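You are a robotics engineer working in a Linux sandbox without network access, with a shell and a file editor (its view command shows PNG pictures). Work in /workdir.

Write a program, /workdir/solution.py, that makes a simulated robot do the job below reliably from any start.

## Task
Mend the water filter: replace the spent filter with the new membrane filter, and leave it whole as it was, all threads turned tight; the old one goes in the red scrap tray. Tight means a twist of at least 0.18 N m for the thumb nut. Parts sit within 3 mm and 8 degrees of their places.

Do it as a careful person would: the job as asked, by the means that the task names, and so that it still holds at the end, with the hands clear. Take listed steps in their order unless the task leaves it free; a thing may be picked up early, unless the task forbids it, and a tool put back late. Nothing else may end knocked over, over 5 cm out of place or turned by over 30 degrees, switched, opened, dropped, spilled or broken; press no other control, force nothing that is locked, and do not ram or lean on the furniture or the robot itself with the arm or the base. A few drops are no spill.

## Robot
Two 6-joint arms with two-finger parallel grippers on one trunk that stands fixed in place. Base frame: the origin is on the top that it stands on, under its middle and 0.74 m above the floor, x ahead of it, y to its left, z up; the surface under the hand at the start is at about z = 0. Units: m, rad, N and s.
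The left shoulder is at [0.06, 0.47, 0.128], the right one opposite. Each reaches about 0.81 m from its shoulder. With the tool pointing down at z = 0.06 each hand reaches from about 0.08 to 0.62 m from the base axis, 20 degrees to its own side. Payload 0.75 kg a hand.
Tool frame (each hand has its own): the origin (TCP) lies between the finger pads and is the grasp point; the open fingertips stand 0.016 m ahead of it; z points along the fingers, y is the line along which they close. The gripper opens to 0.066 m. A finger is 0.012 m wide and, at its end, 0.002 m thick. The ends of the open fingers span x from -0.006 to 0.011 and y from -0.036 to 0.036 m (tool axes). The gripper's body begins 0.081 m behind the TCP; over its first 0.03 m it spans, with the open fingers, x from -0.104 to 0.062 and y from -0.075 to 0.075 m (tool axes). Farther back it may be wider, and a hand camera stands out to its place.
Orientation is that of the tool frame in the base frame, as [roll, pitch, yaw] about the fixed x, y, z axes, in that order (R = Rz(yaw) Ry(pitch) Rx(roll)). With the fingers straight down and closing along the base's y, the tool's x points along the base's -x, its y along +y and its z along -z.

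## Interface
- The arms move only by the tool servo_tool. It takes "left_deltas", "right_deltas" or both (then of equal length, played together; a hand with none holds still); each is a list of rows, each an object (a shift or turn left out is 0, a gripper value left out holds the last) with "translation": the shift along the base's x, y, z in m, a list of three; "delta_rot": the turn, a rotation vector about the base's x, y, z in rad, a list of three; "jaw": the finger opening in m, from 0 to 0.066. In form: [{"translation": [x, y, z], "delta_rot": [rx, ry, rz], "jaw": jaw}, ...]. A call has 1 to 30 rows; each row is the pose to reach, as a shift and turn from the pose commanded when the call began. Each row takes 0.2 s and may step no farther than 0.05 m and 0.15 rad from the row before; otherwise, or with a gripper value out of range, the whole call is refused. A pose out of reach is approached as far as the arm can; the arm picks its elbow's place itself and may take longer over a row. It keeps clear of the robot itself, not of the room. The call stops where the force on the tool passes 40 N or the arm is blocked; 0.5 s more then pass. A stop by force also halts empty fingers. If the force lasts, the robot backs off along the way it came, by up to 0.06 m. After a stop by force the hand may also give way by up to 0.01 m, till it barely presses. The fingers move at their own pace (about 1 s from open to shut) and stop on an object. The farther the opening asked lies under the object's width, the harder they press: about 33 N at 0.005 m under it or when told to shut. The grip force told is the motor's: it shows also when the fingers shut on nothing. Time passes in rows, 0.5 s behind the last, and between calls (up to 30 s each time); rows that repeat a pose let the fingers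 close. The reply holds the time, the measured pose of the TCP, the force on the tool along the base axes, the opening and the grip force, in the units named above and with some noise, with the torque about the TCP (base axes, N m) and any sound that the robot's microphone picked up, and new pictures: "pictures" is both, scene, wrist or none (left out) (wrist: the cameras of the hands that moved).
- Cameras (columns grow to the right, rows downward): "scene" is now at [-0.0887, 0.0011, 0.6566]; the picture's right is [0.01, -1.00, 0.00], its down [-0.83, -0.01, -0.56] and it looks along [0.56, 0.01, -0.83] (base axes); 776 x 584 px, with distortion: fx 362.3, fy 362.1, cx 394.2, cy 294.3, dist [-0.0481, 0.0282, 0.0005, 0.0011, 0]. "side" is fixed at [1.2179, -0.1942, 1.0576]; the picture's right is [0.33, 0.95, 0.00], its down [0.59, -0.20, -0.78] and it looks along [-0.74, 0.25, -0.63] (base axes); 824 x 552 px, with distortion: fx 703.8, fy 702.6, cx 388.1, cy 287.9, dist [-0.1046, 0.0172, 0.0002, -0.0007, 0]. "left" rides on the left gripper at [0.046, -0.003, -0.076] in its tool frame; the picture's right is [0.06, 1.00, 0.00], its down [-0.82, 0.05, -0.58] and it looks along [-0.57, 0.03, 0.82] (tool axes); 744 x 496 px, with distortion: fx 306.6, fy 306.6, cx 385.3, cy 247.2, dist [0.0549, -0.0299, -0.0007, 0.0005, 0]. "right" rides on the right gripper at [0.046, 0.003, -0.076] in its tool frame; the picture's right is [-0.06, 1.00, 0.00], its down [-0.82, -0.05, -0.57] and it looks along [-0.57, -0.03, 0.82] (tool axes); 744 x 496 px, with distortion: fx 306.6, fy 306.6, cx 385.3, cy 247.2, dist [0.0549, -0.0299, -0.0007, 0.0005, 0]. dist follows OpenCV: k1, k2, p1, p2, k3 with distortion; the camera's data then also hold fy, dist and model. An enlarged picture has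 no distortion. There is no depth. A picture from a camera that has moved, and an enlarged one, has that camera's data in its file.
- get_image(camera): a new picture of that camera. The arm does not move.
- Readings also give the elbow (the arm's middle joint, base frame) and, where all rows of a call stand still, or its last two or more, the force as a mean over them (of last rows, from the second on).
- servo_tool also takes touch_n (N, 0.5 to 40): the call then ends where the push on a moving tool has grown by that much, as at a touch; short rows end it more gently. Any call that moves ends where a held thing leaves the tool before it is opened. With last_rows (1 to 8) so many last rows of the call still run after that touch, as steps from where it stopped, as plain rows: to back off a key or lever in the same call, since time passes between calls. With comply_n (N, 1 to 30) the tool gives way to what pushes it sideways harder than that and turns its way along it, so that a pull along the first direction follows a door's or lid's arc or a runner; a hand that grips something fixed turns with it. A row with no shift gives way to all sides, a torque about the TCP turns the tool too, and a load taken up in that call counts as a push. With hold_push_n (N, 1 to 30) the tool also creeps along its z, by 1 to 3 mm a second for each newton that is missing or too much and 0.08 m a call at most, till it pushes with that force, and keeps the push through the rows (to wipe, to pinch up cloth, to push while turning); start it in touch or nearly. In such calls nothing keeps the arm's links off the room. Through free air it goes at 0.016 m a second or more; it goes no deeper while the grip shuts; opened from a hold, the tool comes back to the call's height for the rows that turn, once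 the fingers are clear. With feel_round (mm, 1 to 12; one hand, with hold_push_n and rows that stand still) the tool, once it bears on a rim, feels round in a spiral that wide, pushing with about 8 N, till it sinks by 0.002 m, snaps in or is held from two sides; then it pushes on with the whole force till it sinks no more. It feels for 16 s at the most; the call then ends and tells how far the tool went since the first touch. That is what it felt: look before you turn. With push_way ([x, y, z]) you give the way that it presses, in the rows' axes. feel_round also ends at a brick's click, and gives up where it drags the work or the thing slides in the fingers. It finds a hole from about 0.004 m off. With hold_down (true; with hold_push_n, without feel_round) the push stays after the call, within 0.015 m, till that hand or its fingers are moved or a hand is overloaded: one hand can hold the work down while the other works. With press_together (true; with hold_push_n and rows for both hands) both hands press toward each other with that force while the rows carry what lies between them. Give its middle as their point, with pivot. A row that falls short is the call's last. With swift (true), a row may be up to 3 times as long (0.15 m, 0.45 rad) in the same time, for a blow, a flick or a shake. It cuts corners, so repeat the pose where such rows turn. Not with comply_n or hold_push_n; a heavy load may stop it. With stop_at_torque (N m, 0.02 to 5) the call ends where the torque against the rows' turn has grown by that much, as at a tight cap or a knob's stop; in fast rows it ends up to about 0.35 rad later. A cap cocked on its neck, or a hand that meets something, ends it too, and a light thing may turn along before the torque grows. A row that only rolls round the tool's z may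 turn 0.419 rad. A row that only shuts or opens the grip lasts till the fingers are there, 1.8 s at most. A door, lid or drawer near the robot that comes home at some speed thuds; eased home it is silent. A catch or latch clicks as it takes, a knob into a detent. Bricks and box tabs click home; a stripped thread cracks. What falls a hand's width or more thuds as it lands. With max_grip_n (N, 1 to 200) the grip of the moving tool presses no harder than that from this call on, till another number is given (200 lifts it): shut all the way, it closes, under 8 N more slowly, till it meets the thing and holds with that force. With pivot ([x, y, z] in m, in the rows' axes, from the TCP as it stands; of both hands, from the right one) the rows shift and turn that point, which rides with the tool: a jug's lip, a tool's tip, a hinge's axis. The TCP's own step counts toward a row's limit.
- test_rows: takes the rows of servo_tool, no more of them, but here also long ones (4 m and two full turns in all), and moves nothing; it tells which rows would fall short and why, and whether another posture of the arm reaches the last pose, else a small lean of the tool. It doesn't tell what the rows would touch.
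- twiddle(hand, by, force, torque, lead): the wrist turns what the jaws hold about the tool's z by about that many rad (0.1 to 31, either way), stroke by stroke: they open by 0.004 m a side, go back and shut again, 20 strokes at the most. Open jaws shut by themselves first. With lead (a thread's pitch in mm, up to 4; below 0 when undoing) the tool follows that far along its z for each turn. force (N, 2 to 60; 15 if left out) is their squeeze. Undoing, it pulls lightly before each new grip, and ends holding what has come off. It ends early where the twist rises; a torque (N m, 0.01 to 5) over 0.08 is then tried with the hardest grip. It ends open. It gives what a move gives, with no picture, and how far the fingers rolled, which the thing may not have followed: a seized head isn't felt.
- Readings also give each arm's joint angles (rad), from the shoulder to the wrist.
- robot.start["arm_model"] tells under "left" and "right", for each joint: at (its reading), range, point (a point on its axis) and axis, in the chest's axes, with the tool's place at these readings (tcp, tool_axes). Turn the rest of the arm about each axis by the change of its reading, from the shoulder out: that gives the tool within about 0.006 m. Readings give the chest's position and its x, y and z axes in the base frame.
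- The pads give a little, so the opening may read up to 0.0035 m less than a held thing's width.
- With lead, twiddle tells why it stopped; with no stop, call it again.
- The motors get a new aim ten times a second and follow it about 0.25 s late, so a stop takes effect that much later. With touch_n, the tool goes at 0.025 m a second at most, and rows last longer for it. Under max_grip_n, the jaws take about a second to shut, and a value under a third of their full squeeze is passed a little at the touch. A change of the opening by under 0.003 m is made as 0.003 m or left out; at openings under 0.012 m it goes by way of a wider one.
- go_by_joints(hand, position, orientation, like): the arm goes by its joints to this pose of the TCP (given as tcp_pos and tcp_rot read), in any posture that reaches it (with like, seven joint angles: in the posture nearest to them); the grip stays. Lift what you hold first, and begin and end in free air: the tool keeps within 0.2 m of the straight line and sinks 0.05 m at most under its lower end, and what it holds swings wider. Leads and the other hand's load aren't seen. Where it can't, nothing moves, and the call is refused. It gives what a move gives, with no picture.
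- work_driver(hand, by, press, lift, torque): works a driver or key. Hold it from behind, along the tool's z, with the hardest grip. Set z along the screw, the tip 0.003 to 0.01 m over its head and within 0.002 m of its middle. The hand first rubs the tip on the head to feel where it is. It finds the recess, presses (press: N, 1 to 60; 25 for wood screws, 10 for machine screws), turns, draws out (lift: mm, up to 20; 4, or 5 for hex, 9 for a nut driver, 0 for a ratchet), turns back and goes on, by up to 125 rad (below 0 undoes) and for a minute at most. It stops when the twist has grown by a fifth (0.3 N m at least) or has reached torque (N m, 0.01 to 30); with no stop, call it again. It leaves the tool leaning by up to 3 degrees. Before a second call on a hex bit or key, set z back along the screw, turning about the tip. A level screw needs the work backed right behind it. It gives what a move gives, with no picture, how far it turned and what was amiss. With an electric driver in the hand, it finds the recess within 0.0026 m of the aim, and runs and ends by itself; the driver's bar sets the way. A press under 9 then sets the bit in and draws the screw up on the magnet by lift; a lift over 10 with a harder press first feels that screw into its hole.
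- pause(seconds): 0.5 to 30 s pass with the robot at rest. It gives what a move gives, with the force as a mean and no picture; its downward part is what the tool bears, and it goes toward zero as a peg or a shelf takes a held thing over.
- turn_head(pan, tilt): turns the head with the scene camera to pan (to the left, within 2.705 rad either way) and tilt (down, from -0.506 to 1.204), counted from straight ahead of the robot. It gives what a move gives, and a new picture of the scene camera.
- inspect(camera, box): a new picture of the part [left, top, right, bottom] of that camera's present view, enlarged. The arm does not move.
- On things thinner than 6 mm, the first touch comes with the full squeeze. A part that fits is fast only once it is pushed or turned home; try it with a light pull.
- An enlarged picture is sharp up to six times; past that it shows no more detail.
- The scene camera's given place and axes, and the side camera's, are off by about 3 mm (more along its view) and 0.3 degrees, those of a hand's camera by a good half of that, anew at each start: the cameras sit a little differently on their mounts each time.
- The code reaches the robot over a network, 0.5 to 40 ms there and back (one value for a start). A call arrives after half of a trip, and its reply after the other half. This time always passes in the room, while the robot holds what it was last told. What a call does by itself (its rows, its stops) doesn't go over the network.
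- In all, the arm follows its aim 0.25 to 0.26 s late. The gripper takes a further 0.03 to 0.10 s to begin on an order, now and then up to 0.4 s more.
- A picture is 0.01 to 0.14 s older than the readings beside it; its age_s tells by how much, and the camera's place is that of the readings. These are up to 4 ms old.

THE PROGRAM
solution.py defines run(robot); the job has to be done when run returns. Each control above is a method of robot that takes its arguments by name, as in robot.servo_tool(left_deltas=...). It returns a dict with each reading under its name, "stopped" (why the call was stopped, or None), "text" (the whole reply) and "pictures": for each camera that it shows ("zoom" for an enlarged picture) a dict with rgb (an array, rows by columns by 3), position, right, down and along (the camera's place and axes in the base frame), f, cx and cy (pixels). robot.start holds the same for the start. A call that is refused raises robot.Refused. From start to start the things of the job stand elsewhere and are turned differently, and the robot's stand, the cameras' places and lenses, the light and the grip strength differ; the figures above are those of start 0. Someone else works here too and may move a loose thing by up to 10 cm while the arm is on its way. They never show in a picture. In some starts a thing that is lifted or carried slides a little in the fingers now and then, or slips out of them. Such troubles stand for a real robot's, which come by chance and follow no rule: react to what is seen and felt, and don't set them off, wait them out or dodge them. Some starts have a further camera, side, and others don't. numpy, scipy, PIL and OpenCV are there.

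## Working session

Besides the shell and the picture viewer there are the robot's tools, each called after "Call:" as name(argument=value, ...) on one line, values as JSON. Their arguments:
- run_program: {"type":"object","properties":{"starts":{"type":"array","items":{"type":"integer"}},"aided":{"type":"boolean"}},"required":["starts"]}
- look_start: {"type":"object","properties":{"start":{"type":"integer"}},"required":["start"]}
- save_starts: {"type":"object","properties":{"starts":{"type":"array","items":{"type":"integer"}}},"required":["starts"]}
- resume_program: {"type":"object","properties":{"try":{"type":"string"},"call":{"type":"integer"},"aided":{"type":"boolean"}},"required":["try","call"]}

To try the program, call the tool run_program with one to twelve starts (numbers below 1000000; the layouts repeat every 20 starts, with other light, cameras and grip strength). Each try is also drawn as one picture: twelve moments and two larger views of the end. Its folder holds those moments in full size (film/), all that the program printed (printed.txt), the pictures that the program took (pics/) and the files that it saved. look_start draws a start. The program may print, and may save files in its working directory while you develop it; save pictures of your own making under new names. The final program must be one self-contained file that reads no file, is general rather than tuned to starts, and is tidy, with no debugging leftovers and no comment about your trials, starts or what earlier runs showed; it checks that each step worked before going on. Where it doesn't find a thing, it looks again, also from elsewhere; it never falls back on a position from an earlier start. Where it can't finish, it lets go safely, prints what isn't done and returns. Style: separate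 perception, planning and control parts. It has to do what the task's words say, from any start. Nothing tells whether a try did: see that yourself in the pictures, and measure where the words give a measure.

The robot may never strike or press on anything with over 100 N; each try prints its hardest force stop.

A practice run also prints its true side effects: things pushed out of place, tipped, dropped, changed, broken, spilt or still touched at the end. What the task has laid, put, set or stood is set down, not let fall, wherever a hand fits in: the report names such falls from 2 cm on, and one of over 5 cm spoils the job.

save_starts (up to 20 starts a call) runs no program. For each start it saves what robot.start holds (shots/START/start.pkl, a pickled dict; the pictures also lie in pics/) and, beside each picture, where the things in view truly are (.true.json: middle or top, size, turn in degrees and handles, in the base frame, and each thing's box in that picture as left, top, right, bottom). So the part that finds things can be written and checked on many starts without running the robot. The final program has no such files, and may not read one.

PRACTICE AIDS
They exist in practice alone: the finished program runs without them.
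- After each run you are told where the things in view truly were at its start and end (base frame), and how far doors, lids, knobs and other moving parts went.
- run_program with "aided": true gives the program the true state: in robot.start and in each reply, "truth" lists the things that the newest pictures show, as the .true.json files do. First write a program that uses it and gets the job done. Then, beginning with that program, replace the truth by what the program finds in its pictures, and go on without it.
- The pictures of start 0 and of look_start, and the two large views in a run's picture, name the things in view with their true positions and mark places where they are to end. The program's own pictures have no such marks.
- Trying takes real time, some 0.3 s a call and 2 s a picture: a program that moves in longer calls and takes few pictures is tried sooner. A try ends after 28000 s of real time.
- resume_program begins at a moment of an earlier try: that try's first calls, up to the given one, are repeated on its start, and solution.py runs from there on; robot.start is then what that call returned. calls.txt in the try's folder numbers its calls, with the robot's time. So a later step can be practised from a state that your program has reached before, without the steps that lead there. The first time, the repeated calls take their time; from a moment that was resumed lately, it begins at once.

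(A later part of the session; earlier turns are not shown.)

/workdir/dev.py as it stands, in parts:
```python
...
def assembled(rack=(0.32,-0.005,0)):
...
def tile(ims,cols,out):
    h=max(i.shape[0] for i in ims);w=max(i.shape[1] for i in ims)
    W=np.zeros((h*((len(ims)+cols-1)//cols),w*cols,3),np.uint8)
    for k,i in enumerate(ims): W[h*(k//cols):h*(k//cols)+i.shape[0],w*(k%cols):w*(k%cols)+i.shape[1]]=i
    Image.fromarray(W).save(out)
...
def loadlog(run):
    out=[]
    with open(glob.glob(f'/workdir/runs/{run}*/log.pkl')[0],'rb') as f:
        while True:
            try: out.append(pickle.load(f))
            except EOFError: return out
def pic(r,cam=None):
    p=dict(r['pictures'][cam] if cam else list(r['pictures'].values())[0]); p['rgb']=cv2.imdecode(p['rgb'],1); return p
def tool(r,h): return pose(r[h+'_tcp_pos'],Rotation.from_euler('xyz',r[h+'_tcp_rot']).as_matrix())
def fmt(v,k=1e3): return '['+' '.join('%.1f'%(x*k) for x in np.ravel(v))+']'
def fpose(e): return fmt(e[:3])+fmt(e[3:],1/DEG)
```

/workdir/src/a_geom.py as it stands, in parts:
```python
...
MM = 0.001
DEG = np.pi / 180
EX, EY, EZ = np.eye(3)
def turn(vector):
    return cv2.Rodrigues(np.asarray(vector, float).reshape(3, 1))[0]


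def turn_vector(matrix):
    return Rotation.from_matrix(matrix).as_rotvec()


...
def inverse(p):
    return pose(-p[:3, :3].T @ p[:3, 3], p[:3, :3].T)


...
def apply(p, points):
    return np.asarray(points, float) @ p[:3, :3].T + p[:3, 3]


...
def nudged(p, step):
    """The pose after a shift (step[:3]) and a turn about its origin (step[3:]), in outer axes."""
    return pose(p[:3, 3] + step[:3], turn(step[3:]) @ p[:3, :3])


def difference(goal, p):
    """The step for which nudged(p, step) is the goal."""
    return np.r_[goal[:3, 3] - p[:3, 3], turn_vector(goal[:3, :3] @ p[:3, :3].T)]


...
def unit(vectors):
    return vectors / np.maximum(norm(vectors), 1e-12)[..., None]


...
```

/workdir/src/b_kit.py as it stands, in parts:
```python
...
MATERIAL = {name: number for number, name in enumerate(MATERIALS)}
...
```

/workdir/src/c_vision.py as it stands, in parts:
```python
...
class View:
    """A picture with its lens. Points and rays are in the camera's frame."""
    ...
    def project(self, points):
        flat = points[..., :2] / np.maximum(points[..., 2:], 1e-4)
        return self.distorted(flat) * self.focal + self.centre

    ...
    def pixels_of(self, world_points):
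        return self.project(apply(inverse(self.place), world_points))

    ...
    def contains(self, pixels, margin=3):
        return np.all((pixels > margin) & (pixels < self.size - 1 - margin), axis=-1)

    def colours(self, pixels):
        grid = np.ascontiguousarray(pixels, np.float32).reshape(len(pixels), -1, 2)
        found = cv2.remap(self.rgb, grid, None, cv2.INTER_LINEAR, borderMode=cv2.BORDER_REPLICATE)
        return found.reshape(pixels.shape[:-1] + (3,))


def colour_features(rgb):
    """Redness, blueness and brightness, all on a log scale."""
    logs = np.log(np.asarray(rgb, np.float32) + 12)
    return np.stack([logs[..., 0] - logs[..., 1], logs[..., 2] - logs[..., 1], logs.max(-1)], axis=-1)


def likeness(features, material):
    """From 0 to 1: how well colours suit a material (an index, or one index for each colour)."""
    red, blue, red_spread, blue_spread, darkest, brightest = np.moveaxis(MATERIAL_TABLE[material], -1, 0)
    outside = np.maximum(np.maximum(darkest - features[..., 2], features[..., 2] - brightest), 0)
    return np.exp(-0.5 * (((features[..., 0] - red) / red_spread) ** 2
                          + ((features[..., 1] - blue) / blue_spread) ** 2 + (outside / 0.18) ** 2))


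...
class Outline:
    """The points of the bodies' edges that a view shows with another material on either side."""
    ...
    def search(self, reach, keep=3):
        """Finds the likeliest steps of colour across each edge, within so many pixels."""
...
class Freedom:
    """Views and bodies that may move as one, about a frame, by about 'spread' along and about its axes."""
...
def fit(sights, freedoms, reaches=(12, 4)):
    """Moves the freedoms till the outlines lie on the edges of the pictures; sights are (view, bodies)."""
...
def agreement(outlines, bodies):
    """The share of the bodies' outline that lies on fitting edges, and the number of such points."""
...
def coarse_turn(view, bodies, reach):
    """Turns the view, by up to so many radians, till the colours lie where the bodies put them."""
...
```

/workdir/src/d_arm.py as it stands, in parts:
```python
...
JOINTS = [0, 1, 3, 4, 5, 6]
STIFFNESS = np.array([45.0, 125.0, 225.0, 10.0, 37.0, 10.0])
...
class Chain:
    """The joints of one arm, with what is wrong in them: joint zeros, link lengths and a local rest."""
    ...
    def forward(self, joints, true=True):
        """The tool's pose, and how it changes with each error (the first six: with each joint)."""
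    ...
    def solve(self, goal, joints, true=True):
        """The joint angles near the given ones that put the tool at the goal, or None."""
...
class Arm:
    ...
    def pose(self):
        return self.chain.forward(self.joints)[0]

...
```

```bash
cd /workdir; export OMP_NUM_THREADS=1; cat > t7.py <<'E'
from dev import *
from scipy.optimize import least_squares
def frames(C,q):
    R,s=np.eye(3),np.zeros(3); P=[];A=[]
    for n,a in enumerate(q-C.zero):
        P.append(R@C.points[n]+s);A.append(R@C.axes[n]); R=R@turn(C.axes[n]*a); s=P[-1]-R@C.points[n]
    return np.array(P),np.array(A),pose(s,R)@C.tool
data=[]
for run in sorted(glob.glob('runs/*/log.pkl')):
    run=run.split('/')[1]; log=loadlog(run); st=log[0][4]
    if 'arm_model' not in st: continue
    for h in('left','right'):
        C=Chain(st['arm_model'][h],pose(st['chest position'],np.array(st['chest axes']).T))
        cmd=tool(st,h); exact=False; qc=np.array(st[h+'_joint angles'])[JOINTS]; rows=[]
        for n,tag,name,kw,r in log[1:]:
            if name=='twiddle' or r.get('stopped'): break
            if name=='go_by_joints' and kw['hand']==h:
                cmd=pose(kw['position'],Rotation.from_euler('xyz',kw['orientation']).as_matrix()); exact=True; rows=[]
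            elif name=='servo_tool' and h+'_deltas' in kw:
                row=kw[h+'_deltas'][-1]; cmd=nudged(cmd,np.r_[row.get('translation',[0,0,0]),row.get('delta_rot',[0,0,0])])
            else: continue
            q=C.solve(tool(r,h),np.array(r[h+'_joint angles'])[JOINTS],False)
            if q is None: continue
            qc=C.solve(cmd,q,False)
            if qc is None: continue
            J=C.forward(q,False)[1][:,:6]; tau=J.T@np.r_[r[h+'_force'],r[h+'_torque']]
            rows.append((q,qc,tau,frames(C,q),J,cmd.copy()))
        if len(rows)>5: data.append((run,h,exact,rows))
print([(a,b,c,len(d_)) for a,b,c,d_ in data])
def sag(fr,p):
    P,A,T=fr; com=apply(T,p[3:6]*0.1)
    pts=[P[2],P[4],com]; first=[2,4,6]
    return np.array([sum(w*np.cross(pt-P[j],EZ)@A[j] for pt,w,f in zip(pts,p[:3],first) if j<f) for j in range(6)])
def res(x,show=False):
    kp=np.exp(x[:6]); out=[];k=12
    for run,h,exact,rows in data:
        o=np.zeros(6) if exact else x[k:k+6]*0.01
        k+=0 if exact else 6; e=[]
        for q,qc,tau,fr,J,cmd in rows[::2]:
            dq=np.linalg.solve(J,np.r_[o[:3],cmd[:3,:3]@o[3:]])
            e.append(kp*(qc-q+dq)+tau-sag(fr,x[6:12]))
        e=np.array(e); out.append((e/np.array([.25,.25,.25,.12,.12,.03])).ravel())
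        if show: print(run,h,exact,e.mean(0),e.std(0),fpose(o))
    return np.concatenate(out)
x0=np.r_[np.log(STIFFNESS),2,2,3,0,0,-1,np.zeros(6*sum(not e for _,_,e,_ in data))]
s=least_squares(res,x0,loss='soft_l1',max_nfev=15); res(s.x,True); print(np.exp(s.x[:6]),s.x[6:12])
E
time python3 t7.py
```

```text
[('005_start0', 'right', False, 39), ('005_start1', 'right', False, 30), ('005_start4', 'right', False, 38), ('006_start0', 'right', True, 26), ('006_start1', 'right', True, 58), ('006_start2', 'left', True, 105), ('006_start2', 'right', True, 105), ('006_start3', 'left', True, 105), ('006_start3', 'right', True, 105)]
005_start0 right False [ 0.03 -0.41 -0.16  0.03 -0.24  0.  ] [0.33 1.42 1.66 0.13 1.75 0.03] [-3.2 -1.9 9.3][-1.3 -0.6 0.3]
005_start1 right False [ 0.03  0.29 -0.61 -0.05  0.09  0.  ] [0.33 1.51 1.41 0.17 1.75 0.03] [0.5 0.2 9.2][-0.7 -1.3 0.2]
005_start4 right False [0.01 0.11 0.36 0.   0.31 0.  ] [0.33 1.21 1.84 0.16 1.58 0.03] [-2.1 -2.8 9.3][-1.1 -0.6 -0.0]
006_start0 right True [-0.01 -0.19 -0.3  -0.09 -0.86  0.02] [0.29 2.57 1.98 0.25 1.6  0.02] [0.0 0.0 0.0][0.0 0.0 0.0]
006_start1 right True [ 0.27  0.54  0.28  0.01 -0.21  0.  ] [0.56 2.46 1.67 0.36 1.1  0.04] [0.0 0.0 0.0][0.0 0.0 0.0]
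006_start2 left True [ 0.02  0.18  0.3   0.05 -0.25 -0.  ] [0.23 0.9  1.43 0.15 1.13 0.03] [0.0 0.0 0.0][0.0 0.0 0.0]
006_start2 right True [-0.07  0.08 -0.35  0.04 -0.44 -0.01] [0.26 0.79 1.37 0.16 1.08 0.03] [0.0 0.0 0.0][0.0 0.0 0.0]
006_start3 left True [ 0.01  0.01  0.19  0.03 -0.5  -0.01] [0.2  0.86 1.61 0.15 1.25 0.03] [0.0 0.0 0.0][0.0 0.0 0.0]
006_start3 right True [-0.02  0.14  0.02 -0.01 -0.33  0.  ] [0.28 0.91 1.44 0.17 1.31 0.03] [0.0 0.0 0.0][0.0 0.0 0.0]
[ 85.02  54.23 304.3   32.85   0.53   2.67] [-19.22   3.28   3.87  -0.29  -0.2   -4.89]
real	0m25.971s
user	0m25.697s
sys	0m0.167s
```

```bash
cd /workdir; cat ba.py; python3 - <<'E'
from dev import *
for run in('005_start0','005_start1','005_start4','006_start0','006_start1'):
    w=.066; out=[]
    for n,tag,name,kw,r in loadlog(run):
        w=r.get('right_grip_width',w)
        if 'right' in r['pictures']: out.append((n,w))
    print(run,out)
l=loadlog('005_start0'); ims=[]
for n in(4,19,26,54):
    im=pic(l[n][4])['rgb']; ims.append(np.clip(255*(im/255.)**0.6,0,255).astype(np.uint8))
tile(ims,2,'v/a.png')
E
```

```text
import dev
from dev import *
dev.EDGE_STEP=1.00037e-3
def bundle(groups, build, names, reaches=(4,3,2), sig=2.0, weights=None):
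    """groups: list of dict(views=[...], extra=..., spread); build(g)->bodies. one camera freedom per group"""
    D0={n:D[n] for n in names}
    for reach in reaches:
        n=len(names); H=np.eye(n)/sig**2; g=np.array([(D0[k]-D[k]) for k in names])/sig**2
        tot=[];store=[]
        for G in groups:
            B=build(G)
            F=Freedom(G['views']+G.get('riders',[]),G['views'][0].place,G.get('spread',[.01]*3+[.03]*3))
            outs=fit([(v,B) for v in G['views']],[F],(reach,))
            A=[];b=[];W=[]
            for o in outs:
                miss,w=o.match(max(0.4,reach/5)); pts,sl=o.gradients()
                Jc=F.columns(o,pts,sl); Jd=np.zeros((len(miss),n))
                def world(B2):
                    P=[]
                    for bd in B2:
                        eye=apply(inverse(bd.place),o.view.place[:3,3])
                        for s in bd.solids: P.append(apply(bd.place,s.edges(eye)[0]))
                    return np.vstack(P)
                o.base=world(B); o.world=world; o.sl=sl
                A.append([Jc,Jd]);b.append(miss);W.append(w)
            for k,nm in enumerate(names):
                D[nm]+=1e-3; B2=build(G); D[nm]-=1e-3
                for o,a in zip(outs,A):
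                    P2=o.world(B2)
                    if len(P2)==len(o.base): a[1][:,k]=np.sum((P2-o.base)[o.index]*o.sl,1)/1e-3
            Jc=np.vstack([a[0] for a in A]);Jd=np.vstack([a[1] for a in A]);b=np.concatenate(b);W=np.concatenate(W)
            Hcc=(Jc.T*W)@Jc+np.diag(1/F.spread**2);Hcd=(Jc.T*W)@Jd
            X=np.linalg.solve(Hcc,np.c_[Hcd,(Jc.T*W)@b])
            H+=(Jd.T*W)@Jd-Hcd.T@X[:,:-1]; g+=(Jd.T*W)@b-Hcd.T@X[:,-1]
            store.append((F,X)); tot.append(agreement(outs,B)[0]); G['rms']=np.sqrt(np.sum(W*b*b)/np.sum(W))
        st=np.linalg.solve(H,g); sd=np.sqrt(np.diag(np.linalg.inv(H)))
        for F,X in store: F.move(X[:,-1]-X[:,:-1]@st)
        for k,nm in enumerate(names): D[nm]+=st[k]
        print(reach,'agree %.3f rms %.3f'%(np.mean(tot),np.mean([G['rms'] for G in groups])),flush=True)
    print(', '.join('%s=%.2f(%.2f)'%(nm,D[nm],s) for nm,s in zip(names,sd)))
005_start0 [(0, 0.066), (2, 0.066), (4, 0.066), (6, 0.066), (12, 0.066), (19, 0.045), (26, 0.01), (29, 0.01), (31, 0.01), (35, 0.01), (40, 0.04), (47, 0.04), (54, 0.028)]
005_start1 [(0, 0.066), (2, 0.066), (4, 0.066), (6, 0.066), (12, 0.066), (19, 0.0449), (21, 0.0102), (24, 0.0102), (26, 0.0102), (30, 0.0102), (35, 0.0403), (41, 0.0403), (45, 0.0657), (47, 0.0446), (49, 0.066)]
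005_start4 [(0, 0.066), (2, 0.066), (4, 0.066), (6, 0.066), (12, 0.066), (19, 0.045), (26, 0.0115), (30, 0.0115), (32, 0.0115), (36, 0.0115), (41, 0.0395), (46, 0.0395), (53, 0.0658), (55, 0.0658), (57, 0.0)]
006_start0 [(0, 0.066), (2, 0.066), (4, 0.066), (6, 0.066), (8, 0.066), (10, 0.066), (12, 0.066), (18, 0.036), (24, 0.036), (35, 0.028), (37, 0.028)]
006_start1 [(0, 0.066), (2, 0.066), (4, 0.066), (6, 0.066), (8, 0.066), (10, 0.066), (12, 0.066), (18, 0.036), (24, 0.036), (35, 0.0281), (50, 0.0281), (65, 0.0281), (73, 0.0)]
```

View /workdir/v/a.png

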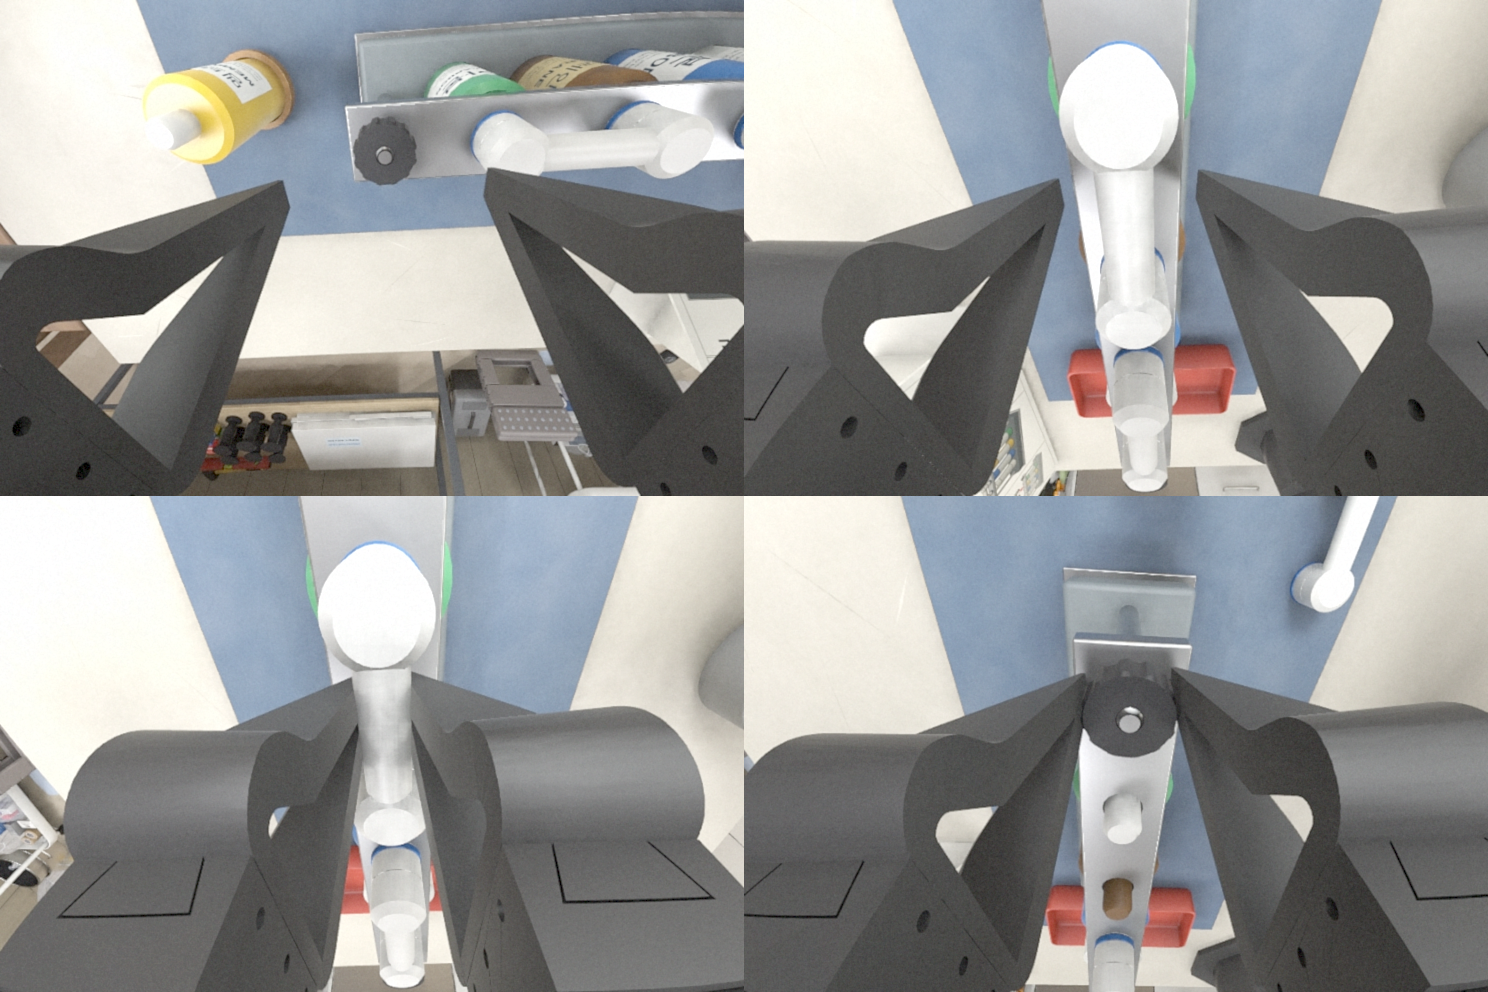

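```bash
cd /workdir; export OMP_NUM_THREADS=1; cat > t8.py <<'E'
from dev import *
import dev
groups=[]
def mount(st,h,p):
    C=Chain(st['arm_model'][h],pose(st['chest position'],np.array(st['chest axes']).T))
    return inverse(tool(st,h))@View(p).told
Ms={'left':[],'right':[]}
for s in range(20):
    st=pickle.load(open(f'shots/{s}/start.pkl','rb'))
    for h in Ms:
        M=mount(st,h,st['pictures'][h]); Ms[h].append(M); groups.append(dict(h=h,M=M,views=[(View(st['pictures'][h]),.066)]))
for h in Ms:
    a=np.array([np.r_[M[:3,3]*1e3,turn_vector(M[:3,:3])/DEG] for M in Ms[h]]); print(h,a.mean(0),a.std(0))
for run,ns in(('005_start0',(4,19,40,54)),('005_start1',(4,19,35,47)),('005_start4',(4,19,41,57)),('006_start0',(4,18,24)),('006_start1',(4,18,24,73))):
    l=loadlog(run); w=.066; vs=[]
    for n,tag,name,kw,r in l:
        w=r.get('right_grip_width',w)
        if n in ns: vs.append((View(pic(r)),w))
    groups.append(dict(h='right',M=mount(l[0][4],'right',pic(l[0][4],'right')),views=vs))
P=np.array([[7.5,1.5,19.7],[-1,0,18],[-14,0,-50],[17,22,-22]])*MM
LINES=[(0,1,.15,.85,6),(1,2,.02,.9,30),(0,3,.02,.9,20)]
def pts(P,w):
    out=[];tan=[];inner=[]
    for s in(-1,1):
        Q=P*(1,s,1)+(0,s*w/2,0)
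        for i,j,a,b,n in LINES:
            t=np.linspace(a,b,n)[:,None]; out.append(Q[i]+t*(Q[j]-Q[i])); tan.append(np.tile(unit(Q[j]-Q[i])*1e-4,(n,1))); inner.append(np.tile(Q.mean(0),(n,1)))
    return np.vstack(out),np.vstack(tan),np.vstack(inner)
for g in groups: g['e']=np.zeros(6)
def proj(v,g,e,X): return v.project(apply(inverse(g['M']@pose(e[:3],turn(e[3:]))),X))
for reach in(14,10,6,4,3,2):
    H=np.eye(12)/(5*MM)**2; G=np.zeros(12); store=[]; rms=[]
    for g in groups:
        rows=[];b=[];W=[]
        for v,w in g['views']:
            X,T,I=pts(P,w); p=proj(v,g,g['e'],X); n=unit(proj(v,g,g['e'],X+T)-p)@np.array([[0,1],[-1,0]]); n*=np.sign(np.sum((p-proj(v,g,g['e'],I))*n,1))[:,None]
            o=Outline.__new__(Outline); o.view=v;o.pixels=p;o.normal=n;o.sides=np.tile([MATERIAL['black'],MATERIAL['unknown']],(len(p),1)); o.search(reach)
            wt=o.score/(1+(o.found/(reach/2))**2)**2; k=wt.argmax(1); miss=o.found[np.arange(len(p)),k]; wt=wt.max(1)*v.contains(p)
            Je=np.array([np.sum((proj(v,g,g['e']+1e-5*a,X)-p)*n,1)/1e-5 for a in np.eye(6)]).T
            Jp=np.array([np.sum((proj(v,g,g['e'],pts(P+1e-5*a.reshape(4,3),w)[0])-p)*n,1)/1e-5 for a in np.eye(12)]).T
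            rows.append(np.c_[Je,Jp]);b.append(miss);W.append(wt/1.0**2)
        A=np.vstack(rows);b=np.concatenate(b);W=np.concatenate(W); N=(A.T*W)@A; r=(A.T*W)@b
        pr=1/np.r_[[1.7*MM]*2,2.5*MM,[.17*DEG]*3]**2
        X=np.linalg.solve(N[:6,:6]+np.diag(pr),np.c_[N[:6,6:],r[:6]-pr*g['e']])
        H+=N[6:,6:]-N[6:,:6]@X[:,:-1]; G+=r[6:]-N[6:,:6]@X[:,-1]; store.append(X); rms.append(np.sqrt(np.sum(W*b*b)/W.sum()))
    st=np.linalg.solve(H,G); P=P+st.reshape(4,3)
    for g,X in zip(groups,store): g['e']=g['e']+X[:,-1]-X[:,:-1]@st
    print(reach,np.mean(rms).round(2),np.max(rms).round(2),(P*1e3).ravel())
E=np.array([g['e'] for g in groups]); print(fpose(E.mean(0)),fpose(E.std(0)))
for h in Ms: print(h,fpose(np.array([g['e'] for g in groups if g['h']==h]).mean(0)))
for g in groups[-5:]: print(fpose(g['e']), fpose(difference(g['M']@pose(g['e'][:3],turn(g['e'][3:])),g['M'])))
E
python3 t8.py
```

```text
left [ 46.51  -3.19 -76.28 -28.06 -26.45  83.64] [1.13 0.99 0.17 0.07 0.06 0.07]
right [ 46.41   2.77 -76.4  -26.85 -28.5   90.19] [0.24 0.25 0.13 0.06 0.05 0.05]
14 3.55 6.07 [  9.01  -0.03  15.81  -1.38   0.14  17.01 -17.4    2.31 -49.22  17.45  16.39 -24.68]
10 0.83 2.42 [  8.95  -0.01  15.95  -1.26  -0.12  15.82 -20.7    4.31 -48.25  17.17  17.05 -24.37]
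6 0.29 0.92 [  8.85   0.04  16.19  -1.08  -0.27  15.4  -22.12   5.11 -47.67  17.07  17.23 -24.22]
4 0.22 0.54 [  8.83   0.05  16.24  -1.26  -0.17  15.73 -22.61   5.38 -47.4   17.03  17.26 -24.13]
3 0.2 0.43 [  8.78   0.1   16.39  -1.36  -0.11  15.93 -23.16   5.68 -47.13  16.98  17.35 -24.04]
2 0.17 0.34 [  8.72   0.15  16.56  -1.36  -0.12  15.92 -23.63   5.94 -46.89  16.86  17.61 -23.91]
[0.1 -0.0 -0.0][-0.0 -0.0 0.0] [1.2 1.1 2.3][0.1 0.1 0.1]
left [0.1 -0.2 -0.0][0.0 0.1 -0.1]
right [0.2 0.1 -0.0][-0.0 -0.1 0.1]
[0.1 1.4 -2.0][0.0 -0.2 0.2] [0.0 0.1 -2.4][-0.0 0.0 0.3]
[2.1 0.6 -1.8][0.0 -0.1 0.1] [0.4 2.2 -1.8][-0.0 0.0 0.2]
[0.0 -0.2 1.9][-0.1 -0.2 0.1] [-0.9 -0.0 1.7][0.1 -0.1 0.2]
[-0.0 1.3 -2.0][0.0 -0.1 0.2] [0.1 -0.0 -2.4][-0.0 0.0 0.2]
[2.1 0.5 -1.6][0.0 -0.1 0.1] [0.4 2.1 -1.6][-0.0 0.0 0.1]
```

```bash
cd /workdir; export OMP_NUM_THREADS=1; sed -i 's/for reach in(14,10,6,4,3,2):/for reach in(14,10,6,4,3,2,2,2,2,2,2,2):/; s/H=np.eye(12)\/(5\*MM)\*\*2/H=np.eye(12)\/(15*MM)**2/' t8.py; echo "print(np.array([M[:3,3]*1e3 for M in Ms['left']]).T)" >> t8.py; python3 t8.py | tail -17
```

```text
2 0.17 0.36 [  8.67   0.19  16.67  -1.38  -0.11  15.95 -22.57   5.7  -43.34  16.28  16.83 -21.4 ]
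2 0.17 0.29 [  8.66   0.2   16.71  -1.38  -0.11  15.96 -22.54   5.7  -43.08  16.13  16.97 -21.05]
2 0.17 0.29 [  8.66   0.2   16.72  -1.38  -0.11  15.96 -22.48   5.69 -42.85  15.98  17.14 -20.71]
2 0.17 0.29 [  8.66   0.2   16.71  -1.38  -0.11  15.95 -22.42   5.68 -42.62  15.81  17.37 -20.39]
2 0.16 0.28 [  8.66   0.2   16.72  -1.38  -0.11  15.95 -22.36   5.67 -42.4   15.67  17.58 -20.1 ]
2 0.16 0.28 [  8.65   0.2   16.73  -1.38  -0.12  15.94 -22.29   5.65 -42.19  15.56  17.71 -19.86]
[0.1 -0.0 -0.0][-0.0 -0.0 0.0] [1.2 1.1 2.3][0.1 0.1 0.1]
left [0.1 -0.2 0.0][0.0 0.1 -0.0]
right [0.1 0.1 -0.0][-0.0 -0.1 0.1]
[0.1 1.3 -2.0][0.0 -0.1 0.2] [0.1 0.1 -2.3][0.0 0.0 0.3]
[2.1 0.5 -1.8][-0.0 -0.1 0.1] [0.5 2.2 -1.7][-0.0 -0.0 0.1]
[0.1 -0.2 1.9][-0.1 -0.3 0.1] [-0.9 0.1 1.7][0.1 -0.1 0.2]
[0.0 1.2 -2.0][-0.0 -0.1 0.2] [0.1 0.0 -2.3][-0.0 -0.0 0.2]
[2.1 0.5 -1.7][-0.0 -0.1 0.1] [0.4 2.2 -1.6][-0.0 -0.0 0.1]
[[ 46.68  47.97  44.68  47.08  46.23  48.03  47.68  46.28  45.18  47.8   47.58  47.68  46.33  45.19  45.12  46.29  44.68  46.73  45.28  47.69]
 [ -4.42  -3.57  -3.42  -3.83  -4.51  -3.52  -3.09  -1.52  -2.66  -1.87  -3.72  -3.67  -1.21  -3.17  -2.7   -4.46  -2.86  -1.47  -3.76  -4.32]
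 [-76.12 -76.1  -75.91 -76.   -76.44 -76.4  -76.3  -76.39 -76.41 -76.43 -76.2  -76.41 -76.29 -76.61 -76.41 -76.32 -76.31 -76.09 -76.14 -76.4 ]]
```

```bash
cd /workdir; ls runs/002_start0/pics runs/003_start0/pics runs/006_start0/pics | grep png | tr '\n' ' '; python3 - <<'E'
from dev import *
g=lambda im:np.clip(255*(im/255.)**0.55,0,255).astype(np.uint8)
l=loadlog('006_start0'); a=g(pic(l[38][4])['rgb']); print(a.shape)
l=loadlog('005_start1'); b=g(pic(l[2][4])['rgb']); c=g(pic(l[49][4])['rgb']); e=g(pic(l[12][4])['rgb'])
z=lambda im,x,y,s=4:cv2.resize(im[y:y+120,x:x+170],None,fx=s,fy=s,interpolation=cv2.INTER_CUBIC)
tile([cv2.resize(a,(680,480)),z(c,300,140),b[:480,:680],z(e,300,10)],2,'v/a.png')
E
```

```text
000_left.png 000_right.png 000_scene.png 000_side.png 001_left.png 001_right.png 001_scene.png 002_zoom.png 003_zoom.png 004_zoom.png 005_zoom.png 006_zoom.png 007_zoom.png 000_left.png 000_right.png 000_scene.png 000_side.png 186_right.png 187_right.png 188_right.png 190_right.png 191_right.png 192_right.png 194_right.png 195_right.png 196_right.png 198_right.png 199_right.png 200_right.png 201_right.png 203_right.png 204_right.png 205_left.png 206_left.png 207_left.png 209_left.png 210_left.png 211_left.png 212_left.png 214_left.png 215_left.png 216_left.png 217_left.png 219_left.png 220_left.png 221_left.png 222_left.png 000_left.png 000_right.png 000_scene.png 000_side.png 002_right.png 004_right.png 007_right.png 009_right.png 011_right.png 013_right.png 020_right.png 027_right.png 041_right.png 043_right.png 044_zoom.png (500, 744, 3)
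```

View /workdir/v/a.png

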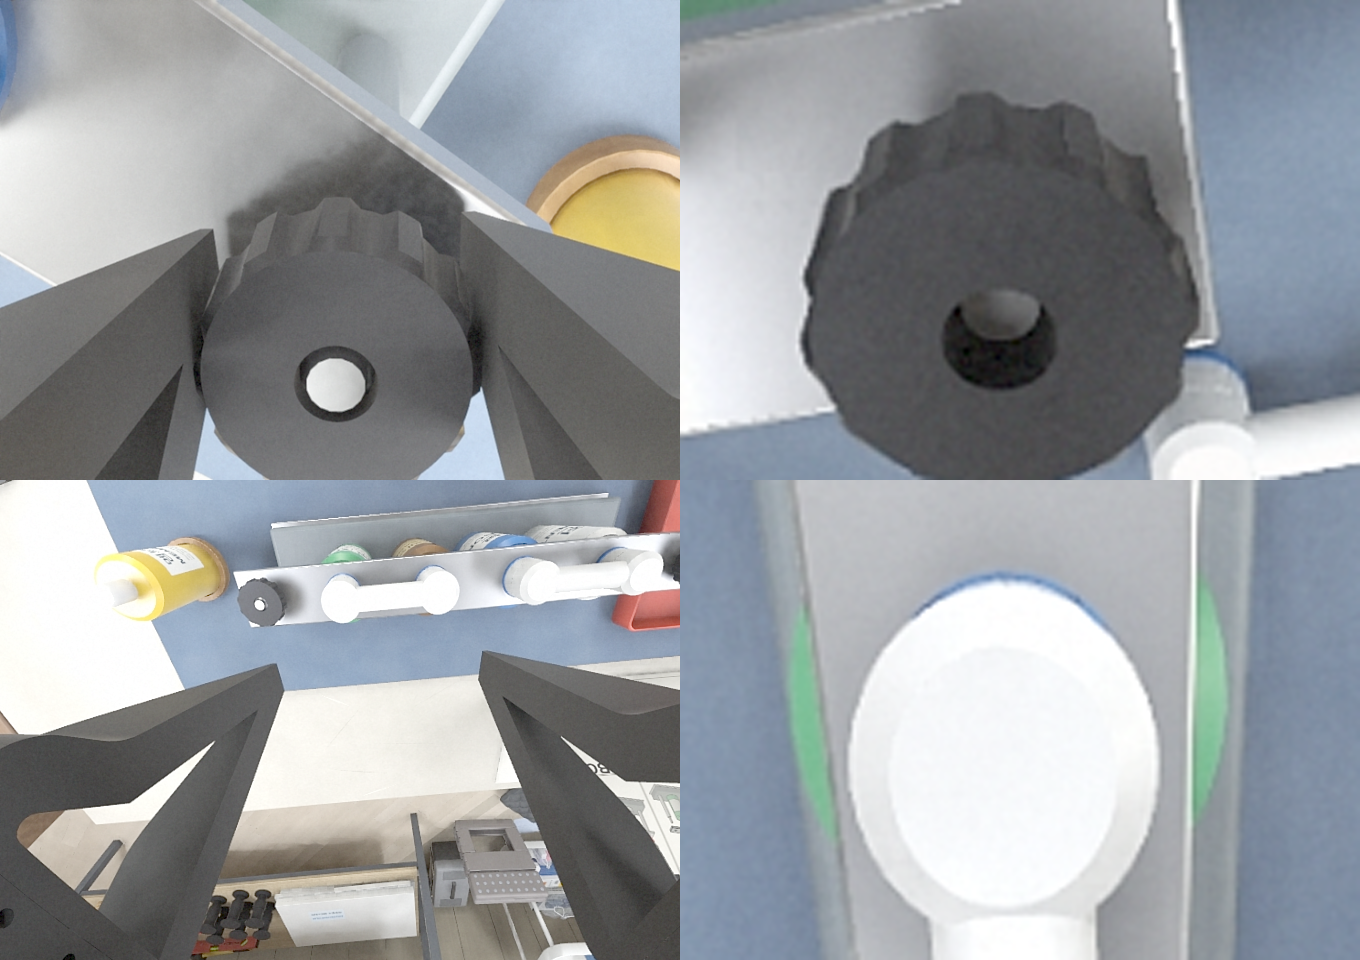

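```bash
cd /workdir; export OMP_NUM_THREADS=1; cp -r src src_old; cat > t9.py <<'E'
from dev import *
ims=[]
for run,n in(('005_start0',2),('005_start0',4),('005_start1',2),('005_start4',4),('006_start1',4)):
    l=loadlog(run); st=l[0][4]; c=[t for t in st['truth'] if t['name']=='filter rack'][0]['centre']
    B=assembled((c[0],c[1],0)); v=View(pic(l[n][4])); coarse_turn(v,B,7*DEG)
    F=Freedom([v],v.place,[.01]*3+[.03]*3); new=[b for b in B if b.name=='new'][0]; G=Freedom([new],new.place,[.003,.003,0,0,0,0])
    o=fit([(v,B)],[F,G],(24,12,6,3)); print(agreement(o,B),agreement(o,[new]),fmt(G.moved))
    a=np.arange(90,271,0.5)*DEG; z=np.arange(124,0,-1)*MM
    P=np.stack(np.broadcast_arrays(.024*np.cos(a)[None],.024*np.sin(a)[None],z[:,None]),-1)
    col=v.colours(v.pixels_of(apply(new.place,P)))
    ims.append(cv2.resize(col.astype(np.uint8),None,fx=2,fy=2))
    y=likeness(colour_features(col),MATERIAL['yellow'])<0.05
    r=y[40:85].mean(0)>0.6; print('angles',a[r].min()/DEG,a[r].max()/DEG); r=y[:,140:220].mean(1)>0.6; print('z',z[r].min(),z[r].max())
tile(ims,2,'v/a.png')
E
python3 t9.py
```

```text
(0.6845528455284553, 842) (0.84, 63) [0.0 -0.1 0.0 0.0 0.0 0.0]
angles 104.5 216.5
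z 0.044 0.093
(0.752241238793806, 923) (0.7678571428571429, 86) [-0.0 0.1 0.0 0.0 0.0 0.0]
angles 103.5 205.0
z 0.046 0.092
(0.8369652945924132, 1037) (0.7222222222222222, 65) [-0.4 0.1 0.0 0.0 0.0 0.0]
angles 103.5 205.5
z 0.045 0.093
(0.769297484822203, 887) (0.8518518518518519, 92) [-0.1 0.2 0.0 0.0 0.0 0.0]
angles 103.5 203.0
z 0.047 0.093
(0.789553368660106, 1043) (0.7017543859649122, 80) [-0.1 0.1 0.0 0.0 0.0 0.0]
angles 103.5 206.5
z 0.045 0.094
```

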